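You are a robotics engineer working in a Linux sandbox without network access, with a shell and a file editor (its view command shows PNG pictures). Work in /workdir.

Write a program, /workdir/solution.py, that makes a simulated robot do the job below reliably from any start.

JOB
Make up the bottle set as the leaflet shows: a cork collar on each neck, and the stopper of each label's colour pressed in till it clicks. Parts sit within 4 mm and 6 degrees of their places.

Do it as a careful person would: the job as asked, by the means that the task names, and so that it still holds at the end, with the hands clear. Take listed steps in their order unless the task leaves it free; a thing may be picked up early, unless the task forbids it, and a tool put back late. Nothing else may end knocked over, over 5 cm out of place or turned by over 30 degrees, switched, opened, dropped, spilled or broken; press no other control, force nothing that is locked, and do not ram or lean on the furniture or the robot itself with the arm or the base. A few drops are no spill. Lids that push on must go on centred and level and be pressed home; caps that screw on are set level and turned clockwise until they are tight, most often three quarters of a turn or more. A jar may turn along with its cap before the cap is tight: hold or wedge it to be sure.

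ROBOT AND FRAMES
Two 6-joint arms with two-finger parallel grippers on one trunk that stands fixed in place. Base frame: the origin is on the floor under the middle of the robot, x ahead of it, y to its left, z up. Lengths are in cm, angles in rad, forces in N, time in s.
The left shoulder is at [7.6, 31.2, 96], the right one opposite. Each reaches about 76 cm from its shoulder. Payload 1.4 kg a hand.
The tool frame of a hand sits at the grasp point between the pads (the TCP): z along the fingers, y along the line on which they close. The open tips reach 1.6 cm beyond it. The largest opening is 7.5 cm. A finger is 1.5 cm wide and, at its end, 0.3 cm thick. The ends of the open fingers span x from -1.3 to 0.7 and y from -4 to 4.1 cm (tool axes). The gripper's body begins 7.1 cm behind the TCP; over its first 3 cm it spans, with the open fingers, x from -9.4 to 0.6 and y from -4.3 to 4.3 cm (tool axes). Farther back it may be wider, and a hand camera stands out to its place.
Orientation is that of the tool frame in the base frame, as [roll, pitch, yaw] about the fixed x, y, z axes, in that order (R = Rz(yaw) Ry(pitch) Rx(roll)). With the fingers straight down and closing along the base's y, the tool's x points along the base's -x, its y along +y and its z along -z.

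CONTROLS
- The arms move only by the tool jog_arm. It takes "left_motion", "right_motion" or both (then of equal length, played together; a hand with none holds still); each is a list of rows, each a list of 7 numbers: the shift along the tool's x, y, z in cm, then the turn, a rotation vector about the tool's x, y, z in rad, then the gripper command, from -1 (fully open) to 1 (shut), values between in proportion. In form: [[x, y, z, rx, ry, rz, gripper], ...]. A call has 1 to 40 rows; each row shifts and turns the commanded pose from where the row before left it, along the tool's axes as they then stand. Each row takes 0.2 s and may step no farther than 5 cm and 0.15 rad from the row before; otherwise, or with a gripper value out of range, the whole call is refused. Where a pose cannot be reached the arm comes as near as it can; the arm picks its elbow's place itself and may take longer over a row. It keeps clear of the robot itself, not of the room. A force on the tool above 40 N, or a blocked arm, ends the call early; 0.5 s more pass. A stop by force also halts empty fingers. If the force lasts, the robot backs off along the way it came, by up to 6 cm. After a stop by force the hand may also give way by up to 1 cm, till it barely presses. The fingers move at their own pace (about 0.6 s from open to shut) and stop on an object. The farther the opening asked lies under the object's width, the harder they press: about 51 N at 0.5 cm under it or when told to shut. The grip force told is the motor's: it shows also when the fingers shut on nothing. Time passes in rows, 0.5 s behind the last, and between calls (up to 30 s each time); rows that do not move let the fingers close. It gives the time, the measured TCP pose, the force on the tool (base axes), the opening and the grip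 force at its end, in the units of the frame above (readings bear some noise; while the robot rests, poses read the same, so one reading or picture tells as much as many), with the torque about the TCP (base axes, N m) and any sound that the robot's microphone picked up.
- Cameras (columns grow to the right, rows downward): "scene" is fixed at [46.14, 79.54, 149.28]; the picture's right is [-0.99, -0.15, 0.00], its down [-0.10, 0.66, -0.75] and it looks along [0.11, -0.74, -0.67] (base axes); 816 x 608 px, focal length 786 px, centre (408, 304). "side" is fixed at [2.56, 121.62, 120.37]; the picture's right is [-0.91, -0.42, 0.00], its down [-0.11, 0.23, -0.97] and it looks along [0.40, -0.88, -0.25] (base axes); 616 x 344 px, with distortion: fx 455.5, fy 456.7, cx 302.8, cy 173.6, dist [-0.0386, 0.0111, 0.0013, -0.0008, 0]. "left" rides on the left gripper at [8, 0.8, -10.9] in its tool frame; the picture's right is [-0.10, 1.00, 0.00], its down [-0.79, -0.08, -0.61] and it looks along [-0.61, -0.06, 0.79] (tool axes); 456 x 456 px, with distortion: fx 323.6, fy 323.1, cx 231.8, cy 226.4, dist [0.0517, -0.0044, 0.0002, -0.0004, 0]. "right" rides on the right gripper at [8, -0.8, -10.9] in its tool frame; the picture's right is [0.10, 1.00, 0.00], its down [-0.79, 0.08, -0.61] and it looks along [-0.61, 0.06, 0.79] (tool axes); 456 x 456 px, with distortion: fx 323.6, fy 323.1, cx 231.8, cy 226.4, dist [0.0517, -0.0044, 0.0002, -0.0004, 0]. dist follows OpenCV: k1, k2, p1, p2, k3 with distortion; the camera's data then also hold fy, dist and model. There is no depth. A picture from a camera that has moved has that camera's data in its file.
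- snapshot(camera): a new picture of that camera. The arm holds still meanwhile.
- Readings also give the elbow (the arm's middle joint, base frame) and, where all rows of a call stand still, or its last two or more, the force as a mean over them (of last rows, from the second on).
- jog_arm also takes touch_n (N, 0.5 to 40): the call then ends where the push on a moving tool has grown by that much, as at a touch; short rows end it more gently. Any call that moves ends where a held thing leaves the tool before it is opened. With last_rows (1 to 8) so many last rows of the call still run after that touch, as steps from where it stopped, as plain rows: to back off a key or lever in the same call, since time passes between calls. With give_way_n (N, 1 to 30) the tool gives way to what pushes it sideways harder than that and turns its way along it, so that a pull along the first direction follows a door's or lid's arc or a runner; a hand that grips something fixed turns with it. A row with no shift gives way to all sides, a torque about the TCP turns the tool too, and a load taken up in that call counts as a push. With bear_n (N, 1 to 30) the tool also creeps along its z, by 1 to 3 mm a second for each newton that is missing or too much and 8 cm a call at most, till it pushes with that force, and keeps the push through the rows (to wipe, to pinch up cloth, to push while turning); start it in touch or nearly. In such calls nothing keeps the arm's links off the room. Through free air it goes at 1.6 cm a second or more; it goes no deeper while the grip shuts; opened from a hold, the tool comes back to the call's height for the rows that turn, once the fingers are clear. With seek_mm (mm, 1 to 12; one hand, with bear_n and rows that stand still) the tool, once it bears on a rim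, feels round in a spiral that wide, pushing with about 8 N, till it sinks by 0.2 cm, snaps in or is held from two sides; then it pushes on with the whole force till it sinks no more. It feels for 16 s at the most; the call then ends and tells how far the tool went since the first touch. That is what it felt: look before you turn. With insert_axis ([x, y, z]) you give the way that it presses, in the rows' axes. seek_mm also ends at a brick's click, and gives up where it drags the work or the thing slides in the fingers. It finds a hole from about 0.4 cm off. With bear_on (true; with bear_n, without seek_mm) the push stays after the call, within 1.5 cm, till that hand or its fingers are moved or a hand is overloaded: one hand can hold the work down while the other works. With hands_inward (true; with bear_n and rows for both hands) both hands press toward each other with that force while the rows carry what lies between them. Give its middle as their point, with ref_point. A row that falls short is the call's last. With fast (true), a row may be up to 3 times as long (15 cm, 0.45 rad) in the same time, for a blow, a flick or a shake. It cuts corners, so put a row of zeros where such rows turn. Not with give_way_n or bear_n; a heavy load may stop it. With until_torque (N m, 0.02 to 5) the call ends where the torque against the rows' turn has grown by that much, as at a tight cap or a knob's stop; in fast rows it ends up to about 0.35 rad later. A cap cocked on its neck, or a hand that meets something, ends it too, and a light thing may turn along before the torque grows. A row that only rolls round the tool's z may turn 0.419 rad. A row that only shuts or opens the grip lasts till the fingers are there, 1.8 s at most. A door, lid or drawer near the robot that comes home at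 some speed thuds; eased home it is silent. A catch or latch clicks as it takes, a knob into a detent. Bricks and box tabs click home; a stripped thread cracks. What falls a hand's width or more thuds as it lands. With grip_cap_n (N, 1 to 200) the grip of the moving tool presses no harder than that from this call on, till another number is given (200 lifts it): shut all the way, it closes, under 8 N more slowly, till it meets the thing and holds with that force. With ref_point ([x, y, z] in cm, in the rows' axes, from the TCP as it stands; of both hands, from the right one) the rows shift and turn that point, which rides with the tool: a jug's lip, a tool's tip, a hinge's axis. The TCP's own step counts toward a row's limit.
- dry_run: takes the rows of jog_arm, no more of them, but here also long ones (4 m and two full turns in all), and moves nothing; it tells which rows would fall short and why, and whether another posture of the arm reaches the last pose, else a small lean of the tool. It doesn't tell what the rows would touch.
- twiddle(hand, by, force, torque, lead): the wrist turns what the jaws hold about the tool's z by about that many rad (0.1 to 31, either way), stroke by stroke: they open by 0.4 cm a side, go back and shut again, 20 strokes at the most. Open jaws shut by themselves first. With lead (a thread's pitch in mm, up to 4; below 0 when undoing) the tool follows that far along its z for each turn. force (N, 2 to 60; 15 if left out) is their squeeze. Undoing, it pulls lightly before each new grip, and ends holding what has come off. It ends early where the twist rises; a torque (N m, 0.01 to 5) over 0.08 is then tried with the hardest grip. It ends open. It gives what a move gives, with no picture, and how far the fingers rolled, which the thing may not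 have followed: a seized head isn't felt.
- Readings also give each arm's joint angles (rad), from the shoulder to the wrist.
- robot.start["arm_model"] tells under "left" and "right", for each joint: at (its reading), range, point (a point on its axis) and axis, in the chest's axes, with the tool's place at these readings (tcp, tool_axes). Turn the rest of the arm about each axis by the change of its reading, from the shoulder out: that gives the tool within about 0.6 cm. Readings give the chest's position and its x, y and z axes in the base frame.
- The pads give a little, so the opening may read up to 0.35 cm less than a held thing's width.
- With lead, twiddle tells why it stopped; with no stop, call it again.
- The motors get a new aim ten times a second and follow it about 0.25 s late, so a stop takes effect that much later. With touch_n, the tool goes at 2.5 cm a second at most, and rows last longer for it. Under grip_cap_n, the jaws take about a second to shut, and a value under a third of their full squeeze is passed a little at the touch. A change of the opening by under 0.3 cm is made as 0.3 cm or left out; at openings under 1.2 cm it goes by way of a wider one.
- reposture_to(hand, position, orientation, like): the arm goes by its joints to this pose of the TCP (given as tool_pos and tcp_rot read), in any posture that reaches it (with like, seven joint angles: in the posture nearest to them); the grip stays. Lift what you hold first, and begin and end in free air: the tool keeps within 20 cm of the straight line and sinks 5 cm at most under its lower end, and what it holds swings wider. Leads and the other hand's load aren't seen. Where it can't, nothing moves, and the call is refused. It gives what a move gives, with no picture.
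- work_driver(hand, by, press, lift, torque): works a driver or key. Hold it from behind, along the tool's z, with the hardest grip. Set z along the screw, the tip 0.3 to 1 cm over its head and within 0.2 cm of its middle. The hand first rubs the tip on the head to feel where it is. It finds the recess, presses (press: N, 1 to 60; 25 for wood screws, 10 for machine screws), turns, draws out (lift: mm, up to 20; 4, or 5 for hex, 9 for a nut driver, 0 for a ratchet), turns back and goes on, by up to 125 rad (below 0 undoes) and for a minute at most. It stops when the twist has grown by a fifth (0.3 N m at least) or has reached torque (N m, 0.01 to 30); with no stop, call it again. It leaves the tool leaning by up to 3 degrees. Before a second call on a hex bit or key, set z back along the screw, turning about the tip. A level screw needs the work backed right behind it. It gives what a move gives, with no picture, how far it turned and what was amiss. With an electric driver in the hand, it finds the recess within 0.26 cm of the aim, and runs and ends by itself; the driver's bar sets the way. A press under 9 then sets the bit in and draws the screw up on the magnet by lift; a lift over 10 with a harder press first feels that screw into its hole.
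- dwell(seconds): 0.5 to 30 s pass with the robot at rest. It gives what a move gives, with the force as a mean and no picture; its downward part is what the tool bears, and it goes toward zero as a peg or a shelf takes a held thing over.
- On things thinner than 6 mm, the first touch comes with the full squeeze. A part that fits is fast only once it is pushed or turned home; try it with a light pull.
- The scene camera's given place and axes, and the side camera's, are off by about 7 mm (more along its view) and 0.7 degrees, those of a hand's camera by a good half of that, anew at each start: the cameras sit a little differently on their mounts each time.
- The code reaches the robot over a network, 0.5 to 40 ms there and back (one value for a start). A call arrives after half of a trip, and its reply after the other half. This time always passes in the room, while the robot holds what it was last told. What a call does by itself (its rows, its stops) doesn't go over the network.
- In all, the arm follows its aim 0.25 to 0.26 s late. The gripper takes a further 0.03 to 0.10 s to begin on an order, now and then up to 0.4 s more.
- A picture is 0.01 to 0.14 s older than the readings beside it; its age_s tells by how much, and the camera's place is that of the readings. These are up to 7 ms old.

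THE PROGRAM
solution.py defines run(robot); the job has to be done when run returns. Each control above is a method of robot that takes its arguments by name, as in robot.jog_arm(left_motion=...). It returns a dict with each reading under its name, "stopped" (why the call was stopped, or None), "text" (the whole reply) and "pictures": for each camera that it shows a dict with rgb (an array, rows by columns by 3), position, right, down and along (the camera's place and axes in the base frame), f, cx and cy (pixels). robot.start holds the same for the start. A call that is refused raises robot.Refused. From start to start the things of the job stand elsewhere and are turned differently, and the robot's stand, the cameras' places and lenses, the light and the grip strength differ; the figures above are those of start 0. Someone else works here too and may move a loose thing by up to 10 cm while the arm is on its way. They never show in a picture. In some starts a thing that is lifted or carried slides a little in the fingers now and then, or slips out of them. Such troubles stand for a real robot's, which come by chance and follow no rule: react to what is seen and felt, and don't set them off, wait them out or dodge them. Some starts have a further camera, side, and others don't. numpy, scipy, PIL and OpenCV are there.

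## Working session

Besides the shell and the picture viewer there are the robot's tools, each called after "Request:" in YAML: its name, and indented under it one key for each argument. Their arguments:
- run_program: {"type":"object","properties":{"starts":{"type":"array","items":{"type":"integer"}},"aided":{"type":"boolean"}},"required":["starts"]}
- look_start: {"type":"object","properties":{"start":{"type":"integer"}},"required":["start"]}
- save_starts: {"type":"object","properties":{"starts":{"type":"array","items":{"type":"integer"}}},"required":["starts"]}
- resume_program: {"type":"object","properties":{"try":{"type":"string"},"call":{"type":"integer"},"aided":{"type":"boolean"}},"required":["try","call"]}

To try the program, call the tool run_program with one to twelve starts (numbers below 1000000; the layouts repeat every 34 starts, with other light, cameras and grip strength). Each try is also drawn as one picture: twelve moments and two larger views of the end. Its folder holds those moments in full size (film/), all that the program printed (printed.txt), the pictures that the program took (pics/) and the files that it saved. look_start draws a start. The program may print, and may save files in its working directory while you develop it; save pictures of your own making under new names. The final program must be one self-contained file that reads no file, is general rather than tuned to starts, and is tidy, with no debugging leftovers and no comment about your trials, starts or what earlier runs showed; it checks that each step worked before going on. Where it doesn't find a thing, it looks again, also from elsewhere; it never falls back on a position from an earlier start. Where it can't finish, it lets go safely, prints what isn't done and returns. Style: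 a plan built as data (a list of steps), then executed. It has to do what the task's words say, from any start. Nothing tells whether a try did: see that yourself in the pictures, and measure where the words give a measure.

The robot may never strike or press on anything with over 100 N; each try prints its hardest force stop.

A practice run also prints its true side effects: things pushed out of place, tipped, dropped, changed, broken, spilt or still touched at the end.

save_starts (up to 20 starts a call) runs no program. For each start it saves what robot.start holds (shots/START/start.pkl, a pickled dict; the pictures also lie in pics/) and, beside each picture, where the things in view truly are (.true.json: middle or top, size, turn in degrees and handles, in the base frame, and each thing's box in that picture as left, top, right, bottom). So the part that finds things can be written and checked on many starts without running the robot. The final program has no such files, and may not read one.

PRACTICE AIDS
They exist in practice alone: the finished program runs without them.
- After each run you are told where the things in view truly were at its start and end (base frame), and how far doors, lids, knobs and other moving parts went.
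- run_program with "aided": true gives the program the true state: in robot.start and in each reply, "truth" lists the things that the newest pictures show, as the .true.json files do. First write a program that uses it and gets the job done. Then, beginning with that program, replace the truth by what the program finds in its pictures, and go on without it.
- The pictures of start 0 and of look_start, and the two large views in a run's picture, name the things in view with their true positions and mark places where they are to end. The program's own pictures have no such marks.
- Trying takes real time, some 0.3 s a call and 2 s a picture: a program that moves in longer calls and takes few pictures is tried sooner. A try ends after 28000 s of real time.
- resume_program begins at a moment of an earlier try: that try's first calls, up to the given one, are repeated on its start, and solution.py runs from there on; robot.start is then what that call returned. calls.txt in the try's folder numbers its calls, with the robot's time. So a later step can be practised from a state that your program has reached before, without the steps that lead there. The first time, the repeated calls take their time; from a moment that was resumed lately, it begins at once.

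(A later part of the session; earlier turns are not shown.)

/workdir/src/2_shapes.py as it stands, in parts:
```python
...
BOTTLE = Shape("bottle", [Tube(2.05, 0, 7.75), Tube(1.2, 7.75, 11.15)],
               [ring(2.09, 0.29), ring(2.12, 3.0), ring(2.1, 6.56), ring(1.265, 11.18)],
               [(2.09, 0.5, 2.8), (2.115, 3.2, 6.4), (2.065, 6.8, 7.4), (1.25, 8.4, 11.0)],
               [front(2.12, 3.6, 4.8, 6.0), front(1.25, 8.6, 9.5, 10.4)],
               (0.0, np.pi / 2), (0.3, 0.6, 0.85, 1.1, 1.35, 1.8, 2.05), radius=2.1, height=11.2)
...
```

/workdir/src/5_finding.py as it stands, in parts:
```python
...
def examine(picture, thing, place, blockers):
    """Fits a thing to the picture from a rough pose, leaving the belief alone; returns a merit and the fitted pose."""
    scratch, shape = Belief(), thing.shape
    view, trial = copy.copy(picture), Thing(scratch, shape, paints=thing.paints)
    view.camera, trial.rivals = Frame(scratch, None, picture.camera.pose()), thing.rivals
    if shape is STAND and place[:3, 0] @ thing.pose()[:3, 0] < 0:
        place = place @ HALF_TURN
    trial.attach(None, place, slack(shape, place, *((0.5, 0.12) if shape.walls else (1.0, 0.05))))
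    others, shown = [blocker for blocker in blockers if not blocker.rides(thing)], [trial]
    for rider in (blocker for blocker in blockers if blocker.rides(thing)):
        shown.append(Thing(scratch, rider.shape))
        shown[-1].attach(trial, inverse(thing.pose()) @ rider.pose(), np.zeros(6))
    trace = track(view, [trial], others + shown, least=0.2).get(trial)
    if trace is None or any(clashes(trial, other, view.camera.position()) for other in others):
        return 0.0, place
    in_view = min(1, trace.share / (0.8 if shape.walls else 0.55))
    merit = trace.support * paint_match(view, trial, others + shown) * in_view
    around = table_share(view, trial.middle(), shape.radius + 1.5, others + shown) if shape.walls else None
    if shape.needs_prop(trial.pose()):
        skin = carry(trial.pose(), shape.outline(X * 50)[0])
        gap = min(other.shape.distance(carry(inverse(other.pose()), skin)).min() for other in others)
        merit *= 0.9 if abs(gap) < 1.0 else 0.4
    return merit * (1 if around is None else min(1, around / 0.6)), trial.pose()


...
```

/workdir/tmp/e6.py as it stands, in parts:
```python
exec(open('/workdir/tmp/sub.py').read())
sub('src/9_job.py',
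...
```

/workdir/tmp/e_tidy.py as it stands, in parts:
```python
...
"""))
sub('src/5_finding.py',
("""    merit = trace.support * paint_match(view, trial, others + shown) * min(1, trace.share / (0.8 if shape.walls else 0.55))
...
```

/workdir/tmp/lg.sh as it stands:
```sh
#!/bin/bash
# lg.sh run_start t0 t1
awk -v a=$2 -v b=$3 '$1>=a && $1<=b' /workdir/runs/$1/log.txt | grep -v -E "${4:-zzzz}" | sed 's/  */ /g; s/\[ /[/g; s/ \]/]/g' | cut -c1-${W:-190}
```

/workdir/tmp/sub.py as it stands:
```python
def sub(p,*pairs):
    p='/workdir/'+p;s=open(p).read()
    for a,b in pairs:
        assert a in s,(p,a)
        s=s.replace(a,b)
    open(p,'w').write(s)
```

```bash
cd /workdir && python3 - <<'EOF'
exec(open('/workdir/tmp/sub.py').read())
sub('src/5_finding.py',
('''        merit *= 0.9 if abs(gap) < 1.0 else 0.4
''','''        merit *= 0.4 if abs(gap) > 1.0 else 0.9 if shape is BOTTLE else 0.78
'''))
EOF
./build.sh exp/dev.py; awk 'length>120{print FILENAME": "FNR}' src/*.py; cat tmp/sum.py
```

```text
2201 solution.py
import sys,glob,re
for d in sorted(glob.glob('/workdir/runs/%s_start*'%sys.argv[1]), key=lambda s:int(s.split('start')[-1])):
    try: L=open(d+'/log.txt').read().splitlines()
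    except Exception: continue
    n=lambda k:sum(k in l for l in L)
    print(d.split('/')[-1], 'visits',n('VISIT'),'sinks',n(' sink '),'doubt',n('DOUBT'),'looks',n(' look '),'end',L[-1][:6] if 'END' not in ''.join(L[-4:]) else [l for l in L if 'END' in l][0][:6])
    for l in L:
        if 'PRINT' in l: print('    ',l.replace('PRINT','')[:130])
```

Request:
run_program:
  starts: [132,102,103,104,105,106,107,108,109,110,111,112]
  aided: true

```text
start 132: the program ran to its end; ended at 596 s after 421 calls; force stops 0; side effects: none; picture: runs/034_start132/film.png
truly, at the start (base frame, cm): bottle stand middle [32.8, 4.2, 75.5], turned -8.0 degrees; green trial bottle middle [41.3, -11.9, 79.6], turned -4.0 degrees; cork neck collar middle [30.5, -55.6, 74.6], turned 129.0 degrees; brown trial bottle middle [26.4, 25.3, 79.6], turned -85.0 degrees; cork neck collar middle [41.9, -31.3, 74.6], turned 19.0 degrees; blue trial bottle middle [45.0, 29.4, 79.6], turned 122.0 degrees; cork neck collar middle [31.3, -21.3, 74.6], turned -74.0 degrees; clear trial bottle middle [21.9, -11.7, 79.6], turned 161.0 degrees; cork neck collar middle [46.1, -48.3, 74.6], turned 169.0 degrees; red trial stopper middle [54.6, -56.0, 75.7], turned 114.0 degrees; black trial stopper middle [23.8, -49.3, 75.7], turned -107.0 degrees; white trial stopper middle [20.4, -22.3, 75.7], turned 118.0 degrees; yellow trial stopper middle [44.6, -22.5, 75.7], turned -139.0 degrees; stopper holder middle [35.0, -38.5, 75.2], turned -90.0 degrees; leaflet middle [68.5, -20.8, 87.3], turned -86.0 degrees
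truly, at the end (base frame, cm): bottle stand middle [32.8, 4.2, 75.5], turned -8.0 degrees; green trial bottle middle [21.5, 5.7, 80.4], turned -31.0 degrees; cork neck collar middle [44.0, 2.7, 83.2], turned -139.0 degrees; brown trial bottle middle [28.9, 4.7, 80.4], turned -95.0 degrees; cork neck collar middle [28.9, 4.8, 83.2], turned 21.0 degrees; blue trial bottle middle [36.5, 3.6, 80.4], turned 95.0 degrees; cork neck collar middle [21.4, 5.8, 83.2], turned -81.0 degrees; clear trial bottle middle [44.0, 2.6, 80.4], turned 122.0 degrees; cork neck collar middle [36.4, 3.7, 83.2], turned -116.0 degrees; red trial stopper middle [21.5, 5.7, 85.8], turned 136.0 degrees; black trial stopper middle [28.9, 4.7, 85.8], turned 36.0 degrees; white trial stopper middle [36.5, 3.6, 85.8], turned -100.0 degrees; yellow trial stopper middle [44.0, 2.6, 85.8], turned -109.0 degrees; stopper holder middle [35.0, -38.5, 75.2], turned -90.0 degrees
end t=596 looks=85 cpu=89

start 102: the program ran to its end; ended at 629 s after 464 calls; force stops 0; side effects: none; picture: runs/034_start102/film.png
truly, at the start (base frame, cm): bottle stand middle [56.3, 14.0, 75.5], turned -88.0 degrees; green trial bottle middle [66.7, 22.0, 79.6], turned 125.0 degrees; cork neck collar middle [55.6, -28.6, 74.6], turned 179.0 degrees; brown trial bottle middle [46.9, 16.1, 79.6], turned -170.0 degrees; cork neck collar middle [73.4, -11.8, 74.6], turned -84.0 degrees; blue trial bottle middle [61.5, 38.7, 79.6], turned -123.0 degrees; cork neck collar middle [49.2, -18.5, 74.6], turned 67.0 degrees; clear trial bottle middle [47.9, 25.0, 79.6], turned 96.0 degrees; cork neck collar middle [41.1, -24.0, 74.6], turned -106.0 degrees; red trial stopper middle [43.3, 8.3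, 75.7], turned -38.0 degrees; black trial stopper middle [65.6, 12.9, 75.7], turned 120.0 degrees; white trial stopper middle [67.2, -25.4, 75.7], turned -17.0 degrees; yellow trial stopper middle [41.1, -13.4, 75.7], turned 167.0 degrees; stopper holder middle [55.0, -8.5, 75.2], turned -90.0 degrees
truly, at the end (base frame, cm): bottle stand middle [56.3, 14.0, 75.5], turned -88.0 degrees; green trial bottle middle [55.9, 25.4, 80.4], turned 128.0 degrees; cork neck collar middle [56.9, 2.6, 83.2], turned -148.0 degrees; brown trial bottle middle [56.2, 17.7, 80.4], turned -148.0 degrees; cork neck collar middle [55.8, 25.4, 83.2], turned 38.0 degrees; blue trial bottle middle [56.5, 10.2, 80.4], turned 179.0 degrees; cork neck collar middle [56.3, 17.6, 83.2], turned 99.0 degrees; clear trial bottle middle [56.8, 2.5, 80.4], turned 78.0 degrees; cork neck collar middle [56.6, 10.1, 83.2], turned -64.0 degrees; red trial stopper middle [55.9, 25.4, 85.8], turned -15.0 degrees; black trial stopper middle [56.2, 17.7, 85.8], turned 112.0 degrees; white trial stopper middle [56.5, 10.2, 85.8], turned 25.0 degrees; yellow trial stopper middle [56.8, 2.5, 85.8], turned 160.0 degrees
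end t=629 looks=95 cpu=79

start 103: the program ran to its end; ended at 623 s after 460 calls; force stops 0; side effects: none; picture: runs/034_start103/film.png
truly, at the start (base frame, cm): bottle stand middle [33.8, 9.8, 75.5], turned 18.0 degrees; green trial bottle middle [33.9, 25.6, 79.6], turned 107.0 degrees; cork neck collar middle [21.9, -7.6, 74.6], turned -136.0 degrees; brown trial bottle middle [38.6, -13.6, 79.6], turned 17.0 degrees; cork neck collar middle [50.9, -12.5, 74.6], turned 45.0 degrees; blue trial bottle middle [46.7, 23.5, 79.6], turned 109.0 degrees; cork neck collar middle [37.1, -43.6, 74.6], turned 96.0 degrees; clear trial bottle middle [27.2, 42.6, 79.6], turned 18.0 degrees; cork neck collar middle [46.1, -34.2, 74.6], turned 34.0 degrees; red trial stopper middle [55.2, -33.1, 75.7], turned 61.0 degrees; black trial stopper middle [28.7, -47.9, 75.7], turned 172.0 degrees; white trial stopper middle [32.7, -34.9, 75.7], turned 121.0 degrees; yellow trial stopper middle [54.2, -5.6, 75.7], turned -49.0 degrees; stopper holder middle [35.0, -23.5, 75.2], turned -90.0 degrees
truly, at the end (base frame, cm): bottle stand middle [33.8, 9.8, 75.5], turned 18.0 degrees; green trial bottle middle [22.9, 6.2, 80.4], turned 133.0 degrees; cork neck collar middle [44.6, 13.4, 83.2], turned -97.0 degrees; brown trial bottle middle [30.1, 8.6, 80.4], turned 37.0 degrees; cork neck collar middle [37.4, 11.0, 83.2], turned 73.0 degrees; blue trial bottle middle [37.4, 11.0, 80.4], turned 116.0 degrees; cork neck collar middle [22.8, 6.2, 83.2], turned 134.0 degrees; clear trial bottle middle [44.6, 13.4, 80.4], turned -73.0 degrees; cork neck collar middle [30.2, 8.5, 83.2], turned 92.0 degrees; red trial stopper middle [22.9, 6.2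, 85.8], turned 89.0 degrees; black trial stopper middle [30.1, 8.6, 85.8], turned -79.0 degrees; white trial stopper middle [37.4, 11.0, 85.8], turned -150.0 degrees; yellow trial stopper middle [44.6, 13.4, 85.8], turned -180.0 degrees; stopper holder middle [35.0, -23.5, 75.2], turned -90.0 degrees
384 the yellow stopper is not to be seen
end t=623 looks=92 cpu=78

start 104: the program ran to its end; ended at 666 s after 495 calls; force stops 0; side effects: none; picture: runs/034_start104/film.png
truly, at the start (base frame, cm): bottle stand middle [49.9, 7.0, 75.5], turned 107.0 degrees; green trial bottle middle [55.3, 35.1, 79.6], turned -31.0 degrees; cork neck collar middle [31.5, -36.8, 74.6], turned -36.0 degrees; brown trial bottle middle [43.1, 35.2, 79.6], turned 114.0 degrees; cork neck collar middle [33.1, -20.6, 74.6], turned 89.0 degrees; blue trial bottle middle [35.1, 29.4, 79.6], turned 136.0 degrees; cork neck collar middle [63.7, -27.8, 74.6], turned -11.0 degrees; clear trial bottle middle [27.2, 22.5, 79.6], turned -35.0 degrees; cork neck collar middle [55.7, -20.3, 74.6], turned 68.0 degrees; red trial stopper middle [40.1, -29.7, 75.7], turned -68.0 degrees; black trial stopper middle [27.6, 5.5, 75.7], turned -162.0 degrees; white trial stopper middle [33.1, 5.4, 75.7], turned -164.0 degrees; yellow trial stopper middle [34.2, -2.7, 75.7], turned 74.0 degrees; stopper holder middle [40.0, -13.5, 75.2], turned -90.0 degrees
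truly, at the end (base frame, cm): bottle stand middle [50.0, 7.0, 75.5], turned 107.0 degrees; green trial bottle middle [53.2, -3.9, 80.4], turned -84.0 degrees; cork neck collar middle [53.3, -3.9, 83.2], turned 50.0 degrees; brown trial bottle middle [51.0, 3.4, 80.4], turned 81.0 degrees; cork neck collar middle [48.8, 10.5, 83.2], turned 136.0 degrees; blue trial bottle middle [48.8, 10.6, 80.4], turned 94.0 degrees; cork neck collar middle [51.1, 3.4, 83.2], turned 25.0 degrees; clear trial bottle middle [46.6, 17.9, 80.4], turned -7.0 degrees; cork neck collar middle [46.6, 18.0, 83.2], turned 54.0 degrees; red trial stopper middle [53.2, -3.9, 85.8], turned -42.0 degrees; black trial stopper middle [51.0, 3.4, 85.8], turned -54.0 degrees; white trial stopper middle [48.8, 10.6, 85.8], turned -147.0 degrees; yellow trial stopper middle [46.6, 17.9, 85.8], turned 111.0 degrees; stopper holder middle [40.0, -13.5, 75.2], turned -90.0 degrees
115 the brown bottle does not go home
149 the brown bottle does not go home
184 the brown bottle slipped from the left hand
end t=666 looks=96 cpu=72

start 105: the program ran to its end; ended at 638 s after 459 calls; force stops 0; side effects: none; picture: runs/034_start105/film.png
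truly, at the start (base frame, cm): bottle stand middle [48.7, 18.8, 75.5], turned -87.0 degrees; green trial bottle middle [37.4, 24.3, 79.6], turned -56.0 degrees; cork neck collar middle [67.0, 17.7, 74.6], turned 47.0 degrees; brown trial bottle middle [39.1, 40.1, 79.6], turned -68.0 degrees; cork neck collar middle [45.0, -27.5, 74.6], turned -94.0 degrees; blue trial bottle middle [59.6, 16.2, 79.6], turned 130.0 degrees; cork neck collar middle [72.4, -24.9, 74.6], turned 32.0 degrees; clear trial bottle middle [40.3, 51.9, 79.6], turned -150.0 degrees; cork neck collar middle [68.5, -12.3, 74.6], turned 49.0 degrees; red trial stopper middle [45.0, -15.6, 75.7], turned 69.0 degrees; black trial stopper middle [51.3, -18.6, 75.7], turned -74.0 degrees; white trial stopper middle [67.7, -5.7, 75.7], turned 162.0 degrees; yellow trial stopper middle [36.5, 10.4, 75.7], turned -173.0 degrees; stopper holder middle [50.0, -3.5, 75.2], turned -90.0 degrees
truly, at the end (base frame, cm): bottle stand middle [48.8, 18.8, 75.5], turned -87.0 degrees; green trial bottle middle [48.3, 30.2, 80.4], turned -43.0 degrees; cork neck collar middle [48.4, 30.2, 83.2], turned 78.0 degrees; brown trial bottle middle [48.6, 22.6, 80.4], turned -81.0 degrees; cork neck collar middle [49.4, 7.5, 83.2], turned -51.0 degrees; blue trial bottle middle [49.0, 14.9, 80.4], turned 95.0 degrees; cork neck collar middle [49.1, 15.1, 83.2], turned 97.0 degrees; clear trial bottle middle [49.4, 7.4, 80.4], turned 153.0 degrees; cork neck collar middle [48.5, 22.7, 83.2], turned 75.0 degrees; red trial stopper middle [48.3, 30.2, 85.8], turned 122.0 degrees; black trial stopper middle [48.6, 22.6, 85.8], turned -32.0 degrees; white trial stopper middle [49.0, 14.9, 85.8], turned -126.0 degrees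; yellow trial stopper middle [49.4, 7.4, 85.8], turned 105.0 degrees
446 the yellow stopper is not where it was
470 the hand did not get down to the yellow stopper
end t=638 looks=98 cpu=114

start 106: the program ran to its end; ended at 534 s after 399 calls; force stops 0; side effects: none; picture: runs/034_start106/film.png
truly, at the start (base frame, cm): bottle stand middle [40.1, -6.3, 75.5], turned 3.0 degrees; green trial bottle middle [41.3, 42.5, 79.6], turned 167.0 degrees; cork neck collar middle [27.1, -31.3, 74.6], turned -57.0 degrees; brown trial bottle middle [25.4, 21.5, 79.6], turned 28.0 degrees; cork neck collar middle [31.9, -15.7, 74.6], turned 123.0 degrees; blue trial bottle middle [47.0, 2.7, 79.6], turned -21.0 degrees; cork neck collar middle [39.8, -16.4, 74.6], turned 151.0 degrees; clear trial bottle middle [43.3, 30.4, 79.6], turned 153.0 degrees; cork neck collar middle [40.0, -33.3, 74.6], turned 116.0 degrees; red trial stopper middle [37.4, 6.7, 75.7], turned 99.0 degrees; black trial stopper middle [51.4, -40.5, 75.7], turned 41.0 degrees; white trial stopper middle [28.1, -44.7, 75.7], turned 22.0 degrees; yellow trial stopper middle [64.7, -27.8, 75.7], turned 177.0 degrees; stopper holder middle [40.0, -23.5, 75.2], turned -90.0 degrees
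truly, at the end (base frame, cm): bottle stand middle [40.1, -6.3, 75.5], turned 3.0 degrees; green trial bottle middle [28.6, -6.9, 80.4], turned 59.0 degrees; cork neck collar middle [36.2, -6.4, 83.2], turned 47.0 degrees; brown trial bottle middle [36.2, -6.5, 80.4], turned 46.0 degrees; cork neck collar middle [51.5, -5.7, 83.2], turned 57.0 degrees; blue trial bottle middle [43.8, -6.1, 80.4], turned -18.0 degrees; cork neck collar middle [43.8, -6.1, 83.2], turned 95.0 degrees; clear trial bottle middle [51.5, -5.8, 80.4], turned 116.0 degrees; cork neck collar middle [28.6, -6.8, 83.2], turned 169.0 degrees; red trial stopper middle [28.6, -6.9, 85.8], turned 82.0 degrees; black trial stopper middle [36.2, -6.5, 85.8], turned 94.0 degrees; white trial stopper middle [43.8, -6.1, 85.8], turned 125.0 degrees; yellow trial stopper middle [51.5, -5.8, 85.8], turned -160.0 degrees; stopper holder middle [40.0, -23.5, 75.2], turned -90.0 degrees
end t=534 looks=81 cpu=72

start 107: the program ran to its end; ended at 585 s after 428 calls; force stops 0; side effects: none; picture: runs/034_start107/film.png
truly, at the start (base frame, cm): bottle stand middle [46.1, 19.5, 75.5], turned -102.0 degrees; green trial bottle middle [34.5, 33.2, 79.6], turned 156.0 degrees; cork neck collar middle [47.9, -37.6, 74.6], turned -168.0 degrees; brown trial bottle middle [31.8, 24.9, 79.6], turned -85.0 degrees; cork neck collar middle [63.9, -25.0, 74.6], turned 92.0 degrees; blue trial bottle middle [52.3, 44.0, 79.6], turned -170.0 degrees; cork neck collar middle [61.6, -6.3, 74.6], turned 95.0 degrees; clear trial bottle middle [41.3, 47.9, 79.6], turned 170.0 degrees; cork neck collar middle [59.2, -15.4, 74.6], turned -11.0 degrees; red trial stopper middle [42.5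, -21.4, 75.7], turned -55.0 degrees; black trial stopper middle [34.4, 6.4, 75.7], turned -119.0 degrees; white trial stopper middle [33.5, -14.7, 75.7], turned 96.0 degrees; yellow trial stopper middle [57.0, 0.4, 75.7], turned -150.0 degrees; stopper holder middle [45.0, -8.5, 75.2], turned -90.0 degrees
truly, at the end (base frame, cm): bottle stand middle [46.2, 19.5, 75.5], turned -102.0 degrees; green trial bottle middle [48.5, 30.6, 80.4], turned 146.0 degrees; cork neck collar middle [44.0, 8.2, 83.2], turned -108.0 degrees; brown trial bottle middle [46.9, 23.3, 80.4], turned -88.0 degrees; cork neck collar middle [45.3, 15.9, 83.2], turned 140.0 degrees; blue trial bottle middle [45.3, 15.8, 80.4], turned 156.0 degrees; cork neck collar middle [48.6, 30.6, 83.2], turned -176.0 degrees; clear trial bottle middle [43.9, 8.3, 80.4], turned 102.0 degrees; cork neck collar middle [47.0, 23.3, 83.2], turned -4.0 degrees; red trial stopper middle [48.5, 30.6, 85.8], turned 3.0 degrees; black trial stopper middle [46.9, 23.3, 85.8], turned -80.0 degrees; white trial stopper middle [45.3, 15.8, 85.8], turned 134.0 degrees; yellow trial stopper middle [43.9, 8.3, 85.8], turned -131.0 degrees
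end t=585 looks=87 cpu=87

start 108: the program ran to its end; ended at 607 s after 435 calls; force stops 0; side effects: none; picture: runs/034_start108/film.png
truly, at the start (base frame, cm): bottle stand middle [43.0, 20.0, 75.5], turned -90.0 degrees; green trial bottle middle [33.8, 23.8, 79.6], turned -7.0 degrees; cork neck collar middle [26.8, 16.9, 74.6], turned 65.0 degrees; brown trial bottle middle [31.2, 53.9, 79.6], turned 171.0 degrees; cork neck collar middle [49.8, -16.8, 74.6], turned 114.0 degrees; blue trial bottle middle [34.1, 35.5, 79.6], turned 85.0 degrees; cork neck collar middle [52.7, 9.0, 74.6], turned 51.0 degrees; clear trial bottle middle [51.5, 29.7, 79.6], turned 134.0 degrees; cork neck collar middle [34.7, -20.2, 74.6], turned 30.0 degrees; red trial stopper middle [62.8, -17.8, 75.7], turned 149.0 degrees; black trial stopper middle [27.5, -10.5, 75.7], turned 98.0 degrees; white trial stopper middle [51.7, -23.0, 75.7], turned 102.0 degrees; yellow trial stopper middle [51.8, 21.4, 75.7], turned -39.0 degrees; stopper holder middle [40.0, -3.5, 75.2], turned -90.0 degrees
truly, at the end (base frame, cm): bottle stand middle [43.0, 20.0, 75.5], turned -90.0 degrees; green trial bottle middle [43.0, 31.4, 80.4], turned 2.0 degrees; cork neck collar middle [43.1, 31.4, 83.2], turned 143.0 degrees; brown trial bottle middle [43.0, 23.8, 80.4], turned 131.0 degrees; cork neck collar middle [43.0, 16.3, 83.2], turned -175.0 degrees; blue trial bottle middle [43.0, 16.2, 80.4], turned 74.0 degrees; cork neck collar middle [43.0, 23.7, 83.2], turned 12.0 degrees; clear trial bottle middle [42.9, 8.7, 80.4], turned 103.0 degrees; cork neck collar middle [42.9, 8.7, 83.2], turned 29.0 degrees; red trial stopper middle [43.0, 31.4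, 85.8], turned -164.0 degrees; black trial stopper middle [43.0, 23.8, 85.8], turned 159.0 degrees; white trial stopper middle [43.0, 16.2, 85.8], turned 141.0 degrees; yellow trial stopper middle [42.9, 8.7, 85.8], turned 1.0 degrees
496 the red stopper is not where it was
end t=607 looks=89 cpu=91

start 109: the program ran to its end; ended at 512 s after 393 calls; force stops 0; side effects: none; picture: runs/034_start109/film.png
truly, at the start (base frame, cm): bottle stand middle [34.0, 8.3, 75.5], turned 80.0 degrees; green trial bottle middle [55.7, 13.5, 79.6], turned 85.0 degrees; cork neck collar middle [52.4, -28.4, 74.6], turned 103.0 degrees; brown trial bottle middle [47.1, 18.9, 79.6], turned -135.0 degrees; cork neck collar middle [59.8, -10.5, 74.6], turned 166.0 degrees; blue trial bottle middle [41.8, 35.3, 79.6], turned 142.0 degrees; cork neck collar middle [56.3, -2.4, 74.6], turned 177.0 degrees; clear trial bottle middle [28.9, 42.7, 79.6], turned -54.0 degrees; cork neck collar middle [46.4, -2.6, 74.6], turned 53.0 degrees; red trial stopper middle [45.7, -20.4, 75.7], turned 1.0 degrees; black trial stopper middle [36.2, -35.6, 75.7], turned -165.0 degrees; white trial stopper middle [44.7, -32.8, 75.7], turned 53.0 degrees; yellow trial stopper middle [30.2, -20.3, 75.7], turned -50.0 degrees; stopper holder middle [40.0, -13.5, 75.2], turned -90.0 degrees
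truly, at the end (base frame, cm): bottle stand middle [33.9, 8.3, 75.5], turned 80.0 degrees; green trial bottle middle [31.9, -3.0, 80.4], turned 56.0 degrees; cork neck collar middle [32.0, -2.9, 83.2], turned 144.0 degrees; brown trial bottle middle [33.2, 4.6, 80.4], turned 165.0 degrees; cork neck collar middle [33.1, 4.7, 83.2], turned -165.0 degrees; blue trial bottle middle [34.6, 12.0, 80.4], turned 122.0 degrees; cork neck collar middle [35.9, 19.5, 83.2], turned -173.0 degrees; clear trial bottle middle [35.8, 19.6, 80.4], turned -115.0 degrees; cork neck collar middle [34.6, 12.1, 83.2], turned 73.0 degrees; red trial stopper middle [31.9, -3.0, 85.8], turned 82.0 degrees; black trial stopper middle [33.2, 4.6, 85.8], turned -106.0 degrees; white trial stopper middle [34.6, 12.0, 85.8], turned 113.0 degrees; yellow trial stopper middle [35.8, 19.6, 85.8], turned 1.0 degrees; stopper holder middle [40.0, -13.5, 75.2], turned -90.0 degrees
end t=512 looks=83 cpu=69

start 110: the program ran to its end; ended at 538 s after 399 calls; force stops 0; side effects: none; picture: runs/034_start110/film.png
truly, at the start (base frame, cm): bottle stand middle [45.4, 12.0, 75.5], turned -82.0 degrees; green trial bottle middle [55.7, 22.6, 79.6], turned -88.0 degrees; cork neck collar middle [62.3, -28.7, 74.6], turned -145.0 degrees; brown trial bottle middle [32.7, 24.7, 79.6], turned 3.0 degrees; cork neck collar middle [37.9, -28.1, 74.6], turned 95.0 degrees; blue trial bottle middle [44.5, 32.7, 79.6], turned 34.0 degrees; cork neck collar middle [32.0, 8.8, 74.6], turned 96.0 degrees; clear trial bottle middle [32.5, 34.3, 79.6], turned -30.0 degrees; cork neck collar middle [64.1, -15.9, 74.6], turned -1.0 degrees; red trial stopper middle [37.3, -20.7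, 75.7], turned -46.0 degrees; black trial stopper middle [31.8, -2.7, 75.7], turned -48.0 degrees; white trial stopper middle [27.3, -30.2, 75.7], turned -76.0 degrees; yellow trial stopper middle [44.9, -26.7, 75.7], turned 6.0 degrees; stopper holder middle [40.0, -13.5, 75.2], turned -90.0 degrees; leaflet middle [70.7, 14.2, 87.3], turned -93.0 degrees
truly, at the end (base frame, cm): bottle stand middle [45.4, 12.0, 75.5], turned -82.0 degrees; green trial bottle middle [43.8, 23.2, 80.4], turned -129.0 degrees; cork neck collar middle [47.0, 0.5, 83.2], turned -110.0 degrees; brown trial bottle middle [44.8, 15.7, 80.4], turned 30.0 degrees; cork neck collar middle [45.8, 8.2, 83.2], turned 132.0 degrees; blue trial bottle middle [45.8, 8.2, 80.4], turned -31.0 degrees; cork neck collar middle [43.9, 23.1, 83.2], turned 115.0 degrees; clear trial bottle middle [46.9, 0.6, 80.4], turned -113.0 degrees; cork neck collar middle [44.8, 15.8, 83.2], turned 28.0 degrees; red trial stopper middle [43.8, 23.2, 85.8], turned 1.0 degrees; black trial stopper middle [44.8, 15.7, 85.8], turned -30.0 degrees; white trial stopper middle [45.8, 8.2, 85.8], turned 41.0 degrees; yellow trial stopper middle [46.9, 0.6, 85.8], turned 34.0 degrees; stopper holder middle [40.0, -13.5, 75.2], turned -90.0 degrees
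321 the cork collar is not where it was
end t=538 looks=84 cpu=73

start 111: the program ran to its end; ended at 634 s after 478 calls; force stops 0; side effects: none; picture: runs/034_start111/film.png
truly, at the start (base frame, cm): bottle stand middle [56.3, 13.9, 75.5], turned 88.0 degrees; green trial bottle middle [60.4, 53.2, 79.6], turned -37.0 degrees; cork neck collar middle [37.3, -20.1, 74.6], turned -103.0 degrees; brown trial bottle middle [43.4, 37.2, 79.6], turned -50.0 degrees; cork neck collar middle [42.8, -5.5, 74.6], turned 170.0 degrees; blue trial bottle middle [45.9, 24.2, 79.6], turned 157.0 degrees; cork neck collar middle [60.6, -5.8, 74.6], turned 7.0 degrees; clear trial bottle middle [70.0, 28.5, 79.6], turned 158.0 degrees; cork neck collar middle [50.1, -28.4, 74.6], turned 107.0 degrees; red trial stopper middle [58.0, -28.6, 75.7], turned 146.0 degrees; black trial stopper middle [66.8, -1.6, 75.7], turned -104.0 degrees; white trial stopper middle [42.9, 5.2, 75.7], turned -164.0 degrees; yellow trial stopper middle [42.8, 12.2, 75.7], turned 90.0 degrees; stopper holder middle [50.0, -13.5, 75.2], turned -90.0 degrees
truly, at the end (base frame, cm): bottle stand middle [56.3, 13.9, 75.5], turned 88.0 degrees; green trial bottle middle [55.9, 2.5, 80.4], turned -79.0 degrees; cork neck collar middle [56.3, 10.0, 83.2], turned -44.0 degrees; brown trial bottle middle [56.3, 10.1, 80.4], turned -81.0 degrees; cork neck collar middle [56.8, 25.2, 83.2], turned -152.0 degrees; blue trial bottle middle [56.5, 17.7, 80.4], turned 164.0 degrees; cork neck collar middle [56.4, 17.7, 83.2], turned -25.0 degrees; clear trial bottle middle [56.8, 25.3, 80.4], turned 160.0 degrees; cork neck collar middle [55.9, 2.6, 83.2], turned 145.0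 degrees; red trial stopper middle [55.9, 2.5, 85.8], turned -176.0 degrees; black trial stopper middle [56.3, 10.1, 85.8], turned -85.0 degrees; white trial stopper middle [56.5, 17.7, 85.8], turned -146.0 degrees; yellow trial stopper middle [56.8, 25.3, 85.8], turned 109.0 degrees; stopper holder middle [50.0, -13.5, 75.2], turned -90.0 degrees
end t=634 looks=97 cpu=71

start 112: the program ran to its end; ended at 553 s after 406 calls; force stops 0; side effects: none; picture: runs/034_start112/film.png
truly, at the start (base frame, cm): bottle stand middle [52.2, 10.6, 75.5], turned 108.0 degrees; green trial bottle middle [56.0, 39.9, 79.6], turned -159.0 degrees; cork neck collar middle [31.6, -24.1, 74.6], turned -67.0 degrees; brown trial bottle middle [39.4, 23.7, 79.6], turned 92.0 degrees; cork neck collar middle [34.5, -37.0, 74.6], turned 14.0 degrees; blue trial bottle middle [29.8, 21.2, 79.6], turned 38.0 degrees; cork neck collar middle [33.5, 5.9, 74.6], turned 47.0 degrees; clear trial bottle middle [30.0, 34.7, 79.6], turned 65.0 degrees; cork neck collar middle [46.1, -24.8, 74.6], turned -42.0 degrees; red trial stopper middle [66.0, -12.0, 75.7], turned 166.0 degrees; black trial stopper middle [42.5, -43.2, 75.7], turned -168.0 degrees; white trial stopper middle [54.3, -25.7, 75.7], turned 116.0 degrees; yellow trial stopper middle [40.3, 15.4, 75.7], turned -76.0 degrees; stopper holder middle [45.0, -13.5, 75.2], turned -90.0 degrees
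truly, at the end (base frame, cm): bottle stand middle [52.2, 10.6, 75.5], turned 108.0 degrees; green trial bottle middle [55.7, -0.2, 80.4], turned 161.0 degrees; cork neck collar middle [51.1, 14.2, 83.2], turned -29.0 degrees; brown trial bottle middle [53.3, 7.0, 80.4], turned 69.0 degrees; cork neck collar middle [55.8, -0.2, 83.2], turned 77.0 degrees; blue trial bottle middle [51.0, 14.2, 80.4], turned 36.0 degrees; cork neck collar middle [48.6, 21.4, 83.2], turned 75.0 degrees; clear trial bottle middle [48.6, 21.5, 80.4], turned 32.0 degrees; cork neck collar middle [53.2, 7.1, 83.2], turned -15.0 degrees; red trial stopper middle [55.7, -0.2, 85.8], turned 174.0 degrees; black trial stopper middle [53.3, 7.0, 85.8], turned -111.0 degrees; white trial stopper middle [51.0, 14.2, 85.8], turned 154.0 degrees; yellow trial stopper middle [48.6, 21.5, 85.8], turned -58.0 degrees
end t=553 looks=80 cpu=74
```

```bash
cd /workdir; W=200 tmp/lg.sh 034_start104 75 215 | sed -E 's/ (holder|greenB|blueB|clearB|C[0-3]|redS|blackS|yellowS|whiteS):[0-9.]+//g' | cut -c1-150
```

```text
 76.9 glide err [0.05 0.1 -0.06] 0.2deg F [7.3 -3.7 1.6]
 76.9 look 11 left 
 76.9 VISIT stand the brown bottle in its hole left take pitch 20 cost 0.0 drop 0.0 open 6.4 ahead 0.0 lean 0 at [43.03 35.03 74.] q [-0.13 0.5 1.95 0
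 81.2 look 12 left brownB:0.90 
 83.8 glide err [-0.23 0.21 0.11] 0.4deg F [0.4 -1.1 3.1]
 83.8 look 13 left brownB:0.77 
 85.2 glide err [-0.1 0.1 0.07] 0.2deg F [0.4 0.6 3.1]
 86.6 set_opening off F [1.1 0.1 4.2] c-q [4 22 7 -14 -7 -6] arg 0 w 4.01
 89.1 glide err [-0.05 -0.02 -0.04] 0.2deg F [-0.1 1.3 -4.]
 89.1 look 14 left brownB:0.91 
 89.1 hold [0.04 -0. 0.92] pitch 19.9 w 4.01
 89.1 VISIT stand the brown bottle in its hole left held pitch 20 cost 0.1 drop 0.0 open 6.4 ahead -0.0 lean -0 at [50.98 3.21 74.8] q [0.51 1.04 0.95
 93.0 look 15 left brownB:0.42 
 93.0 hold [0.06 -0. 0.88] pitch 20.3 w 4.01
 95.5 glide err [-0.23 0.17 -0.32] 0.7deg F [-2. 2. 0.8] off [0.27 0.23 2.68]
 95.5 look 16 left brownB:0.44 
 95.5 hold [0.06 -0. 0.84] pitch 19.8 w 4.01
 105.2 line_up off [-0.06 0.08 2.76] F [-4.9 2.4 -1.1] c-q [6 -9 -7 -23 -1 0] w 4.01
 105.2 miss [-0.26 0.04]
 107.2 sink off [0.2 0.32 1.33] F [-4.4 2.1 -0.2] c-q [3 24 -8 4 -2 0] w 4.01
 108.5 glide err [-0.18 0.06 0.84] 0.5deg F [3.8 -1.5 6.4] off [0.13 0.2 0.74]
 109.9 lean_to off [0.14 0.24 0.73] F [3.6 -1.6 6.8] c-q [2 33 26 -23 7 1] w 4.01
 111.2 lean_to off [0.2 0.25 0.66] F [-3.5 1.8 9.8] c-q [2 59 38 -18 7 0] w 4.01
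 112.6 lean_to off [0.25 0.27 0.61] F [-3.1 2.1 13.8] c-q [3 84 53 -14 8 0] w 4.01
 114.0 lean_to off [0.31 0.28 0.55] F [-2.8 1.7 18.2] c-q [3 110 66 -9 7 -1] w 4.01
 115.3 lean_to off [0.09 0.19 0.77] F [0.7 -0.7 2.7] c-q [2 8 11 -25 5 0] w 4.01
 115.3 PRINT stand the brown bottle in its hole: the brown bottle does not go home
 116.5 set_opening off [0.09 0.19 0.77] F [-0.2 -0.6 1.6] c-q [2 8 11 -25 5 0] arg 0 w 4.01
 118.8 glide err [-0.2 -0.18 -0.11] 0.4deg F [-1.7 1.3 -5.4]
 120.0 set_opening off F [1.1 -0.9 1.1] c-q [-4 -9 6 7 5 5] arg 7.5 w 7.51
 122.8 look 17 left brownB:0.47 stand:0.94 
 122.8 hold [0.04 -0. 0.8] pitch 19.1 w 4.01
 122.8 VISIT stand the brown bottle in its hole left held pitch 19 cost 0.3 drop 0.0 open 6.4 ahead -0.1 lean -0 at [50.92 3.18 74.8] q [0.51 1.07 0.8
 126.3 look 18 left brownB:0.51 
 126.3 hold [0.06 0. 0.71] pitch 18.0 w 4.01
 128.8 glide err [-0.25 -0.1 -0.39] 0.6deg F [2.9 -1.5 0.3] off [0. 0.33 2.61]
 128.8 look 19 left brownB:0.57 
 128.8 hold [0.06 0. 0.63] pitch 17.1 w 4.01
 138.5 line_up off [-0.21 0.31 2.54] F [0.7 -1.2 -0.1] c-q [-1 -10 -7 -9 1 -2] w 4.01
 138.5 miss [-0.36 -0.22]
 140.5 sink off [-0.06 0.39 1.5] F [2.5 -1. 2.] c-q [-1 29 -15 12 0 1] w 4.01
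 141.8 glide err [-0.2 -0.08 1.09] 0.2deg F [-6.1 3.7 4.2] off [-0.02 0.24 0.99]
 143.2 lean_to off [-0.03 0.26 0.98] F [-6. 3. 5.1] c-q [2 37 20 -20 8 -7] w 4.01
 144.6 lean_to off [0.04 0.28 0.89] F [2.3 -1.1 10.5] c-q [2 63 30 -16 8 -6] w 4.01
 145.9 lean_to off [0.07 0.3 0.84] F [-4. 3. 14.] c-q [3 91 40 -11 9 -7] w 4.01
 147.3 lean_to off [0.2 0.23 0.79] F [-3.6 1.9 17.6] c-q [5 116 54 -11 12 -5] w 4.01
 148.6 lean_to off [-0.12 0.3 0.99] F [-6.7 4.4 0.2] c-q [1 15 -1 -14 5 -5] w 4.01
 148.6 PRINT stand the brown bottle in its hole: the brown bottle does not go home
 149.8 set_opening off [-0.13 0.28 1.01] F [-5.2 3.2 0.6] c-q [1 14 1 -15 5 -5] arg 0 w 4.01
 152.2 glide err [-0.19 -0.32 -0.1] 0.6deg F [-1.8 0.4 -4.7]
 153.3 set_opening off F [0.4 -0.2 0.] c-q [-5 -7 5 6 3 4] arg 7.5 w 7.51
 156.1 look 20 left brownB:0.58 stand:0.91 
 156.1 hold [0.04 0. 0.57] pitch 16.8 w 4.01
 156.1 VISIT stand the brown bottle in its hole left held pitch 17 cost 0.0 drop 0.0 open 6.4 ahead -0.1 lean -0 at [42. 0. 74.] q [0.66 0.86 1.32 0.7
 159.7 look 21 left brownB:0.62 stand:0.94 
 159.7 hold [0.04 0. 0.55] pitch 17.2 w 4.01
 162.5 glide err [-0.27 0.15 0.19] 0.3deg F [1.3 0.3 3.7]
 162.5 look 22 left brownB:0.59 
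 162.5 hold [0.04 0. 0.54] pitch 17.3 w 4.01
 164.1 glide err [-0.23 0.09 1.06] 0.2deg F [-3.2 1.9 7.3]
 165.4 lean_to off [-0.28 9.65 0.12] F [0.7 0.1 6.4] c-q [4 27 7 -22 8 -5] w 4.01
 166.8 lean_to off [-0.34 9.67 0.14] F [-2.9 3.3 1.] c-q [2 14 4 -25 6 -4] w 4.01
 168.1 lean_to off F [0.9 0.3 -0.7] c-q [2 -2 -2 -1 2 0] w 4.01
 169.5 set_opening off F [-2.9 2.1 0.2] c-q [1 -2 -2 -1 2 -1] arg 6.4 w 6.43
 171.8 glide err [-0.02 -0.13 -0.22] 0.5deg F [-0.3 0. -3.2]
 171.8 look 23 left stand:0.95 brownB:0.88 
 171.8 VISIT stand the brown bottle in its hole left take pitch 25 cost 0.0 drop 0.0 open 6.4 ahead -0.0 lean 0 at [41.7 0.06 74.] q [0.67 0.72 1.59 0
 175.2 look 24 left stand:0.96 brownB:0.88 
 178.2 glide err [-0.64 0.66 -0.69] 1.7deg F [-4.4 3. 1.2]
 178.2 look 25 left brownB:0.85 
 179.7 glide err [-0. 0.09 -0.06] 0.1deg F [-3.5 4.1 1.7]
 181.1 set_opening off F [-5.2 5.4 1.2] c-q [6 19 -16 -11 9 -8] arg 0 w 4.01
 183.5 TEXT t: 183.5 | left joints allow a turn about the tool's z of: [2.094, -2.094] | stopped in row 6 (left hand): the held thing left the tool; t
 183.5 left [] stopped in row 6 (left hand): the held thing left the tool; the commanded pose is now the measured one
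 184.2 PRINT stand the brown bottle in its hole: the brown bottle slipped from the left hand
 185.6 set_opening off F [0.1 0. 0.3] c-q [0 0 0 0 0 0] arg 5.0 w 5.02
 187.2 glide err [-0.03 0.18 0.02] 0.2deg F [-0.3 0.8 -2.5]
 188.3 set_opening off F [-0.3 -0.1 -0.5] c-q [-4 -6 3 6 5 5] arg 7.5 w 7.51
 191.1 look 26 left stand:0.92 NEW brownB[41.33 0.36 79.6]
 196.4 look 27 scene stand:0.91 brownB:0.88 
 196.4 VISIT stand the brown bottle in its hole left take pitch 25 cost 0.0 drop 0.0 open 6.4 ahead -0.0 lean 0 at [41.33 0.38 74.] q [0.67 0.71 1.62 
 201.9 look 28 left stand:0.97 brownB:0.88 
 204.8 glide err [-0.11 -0.34 0.05] 0.2deg F [0.1 -0.1 2.2]
 204.8 look 29 left brownB:0.74 
 206.4 glide err [-0.18 -0.36 0.1] 0.3deg F [0.7 -0.2 3.3]
 207.8 set_opening off F [-0.6 -0.9 3.9] c-q [-3 21 12 -14 -8 -12] arg 0 w 4.03
 210.3 glide err [-0.04 -0.02 -0.04] 0.4deg F [-1.7 -1.4 -4.2]
 210.3 look 30 left brownB:0.86 stand:0.96 
 210.3 hold [0.12 -0.01 0.86] pitch 25.2 w 4.03
 210.3 VISIT stand the brown bottle in its hole left held pitch 25 cost 0.2 drop 0.0 open 6.4 ahead -0.1 lean -1 at [50.92 3.17 74.8] q [0.51 0.94 1.1
 213.5 look 31 left brownB:0.88 stand:0.88 
 213.5 hold [0.13 -0.01 0.83] pitch 25.0 w 4.03
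```

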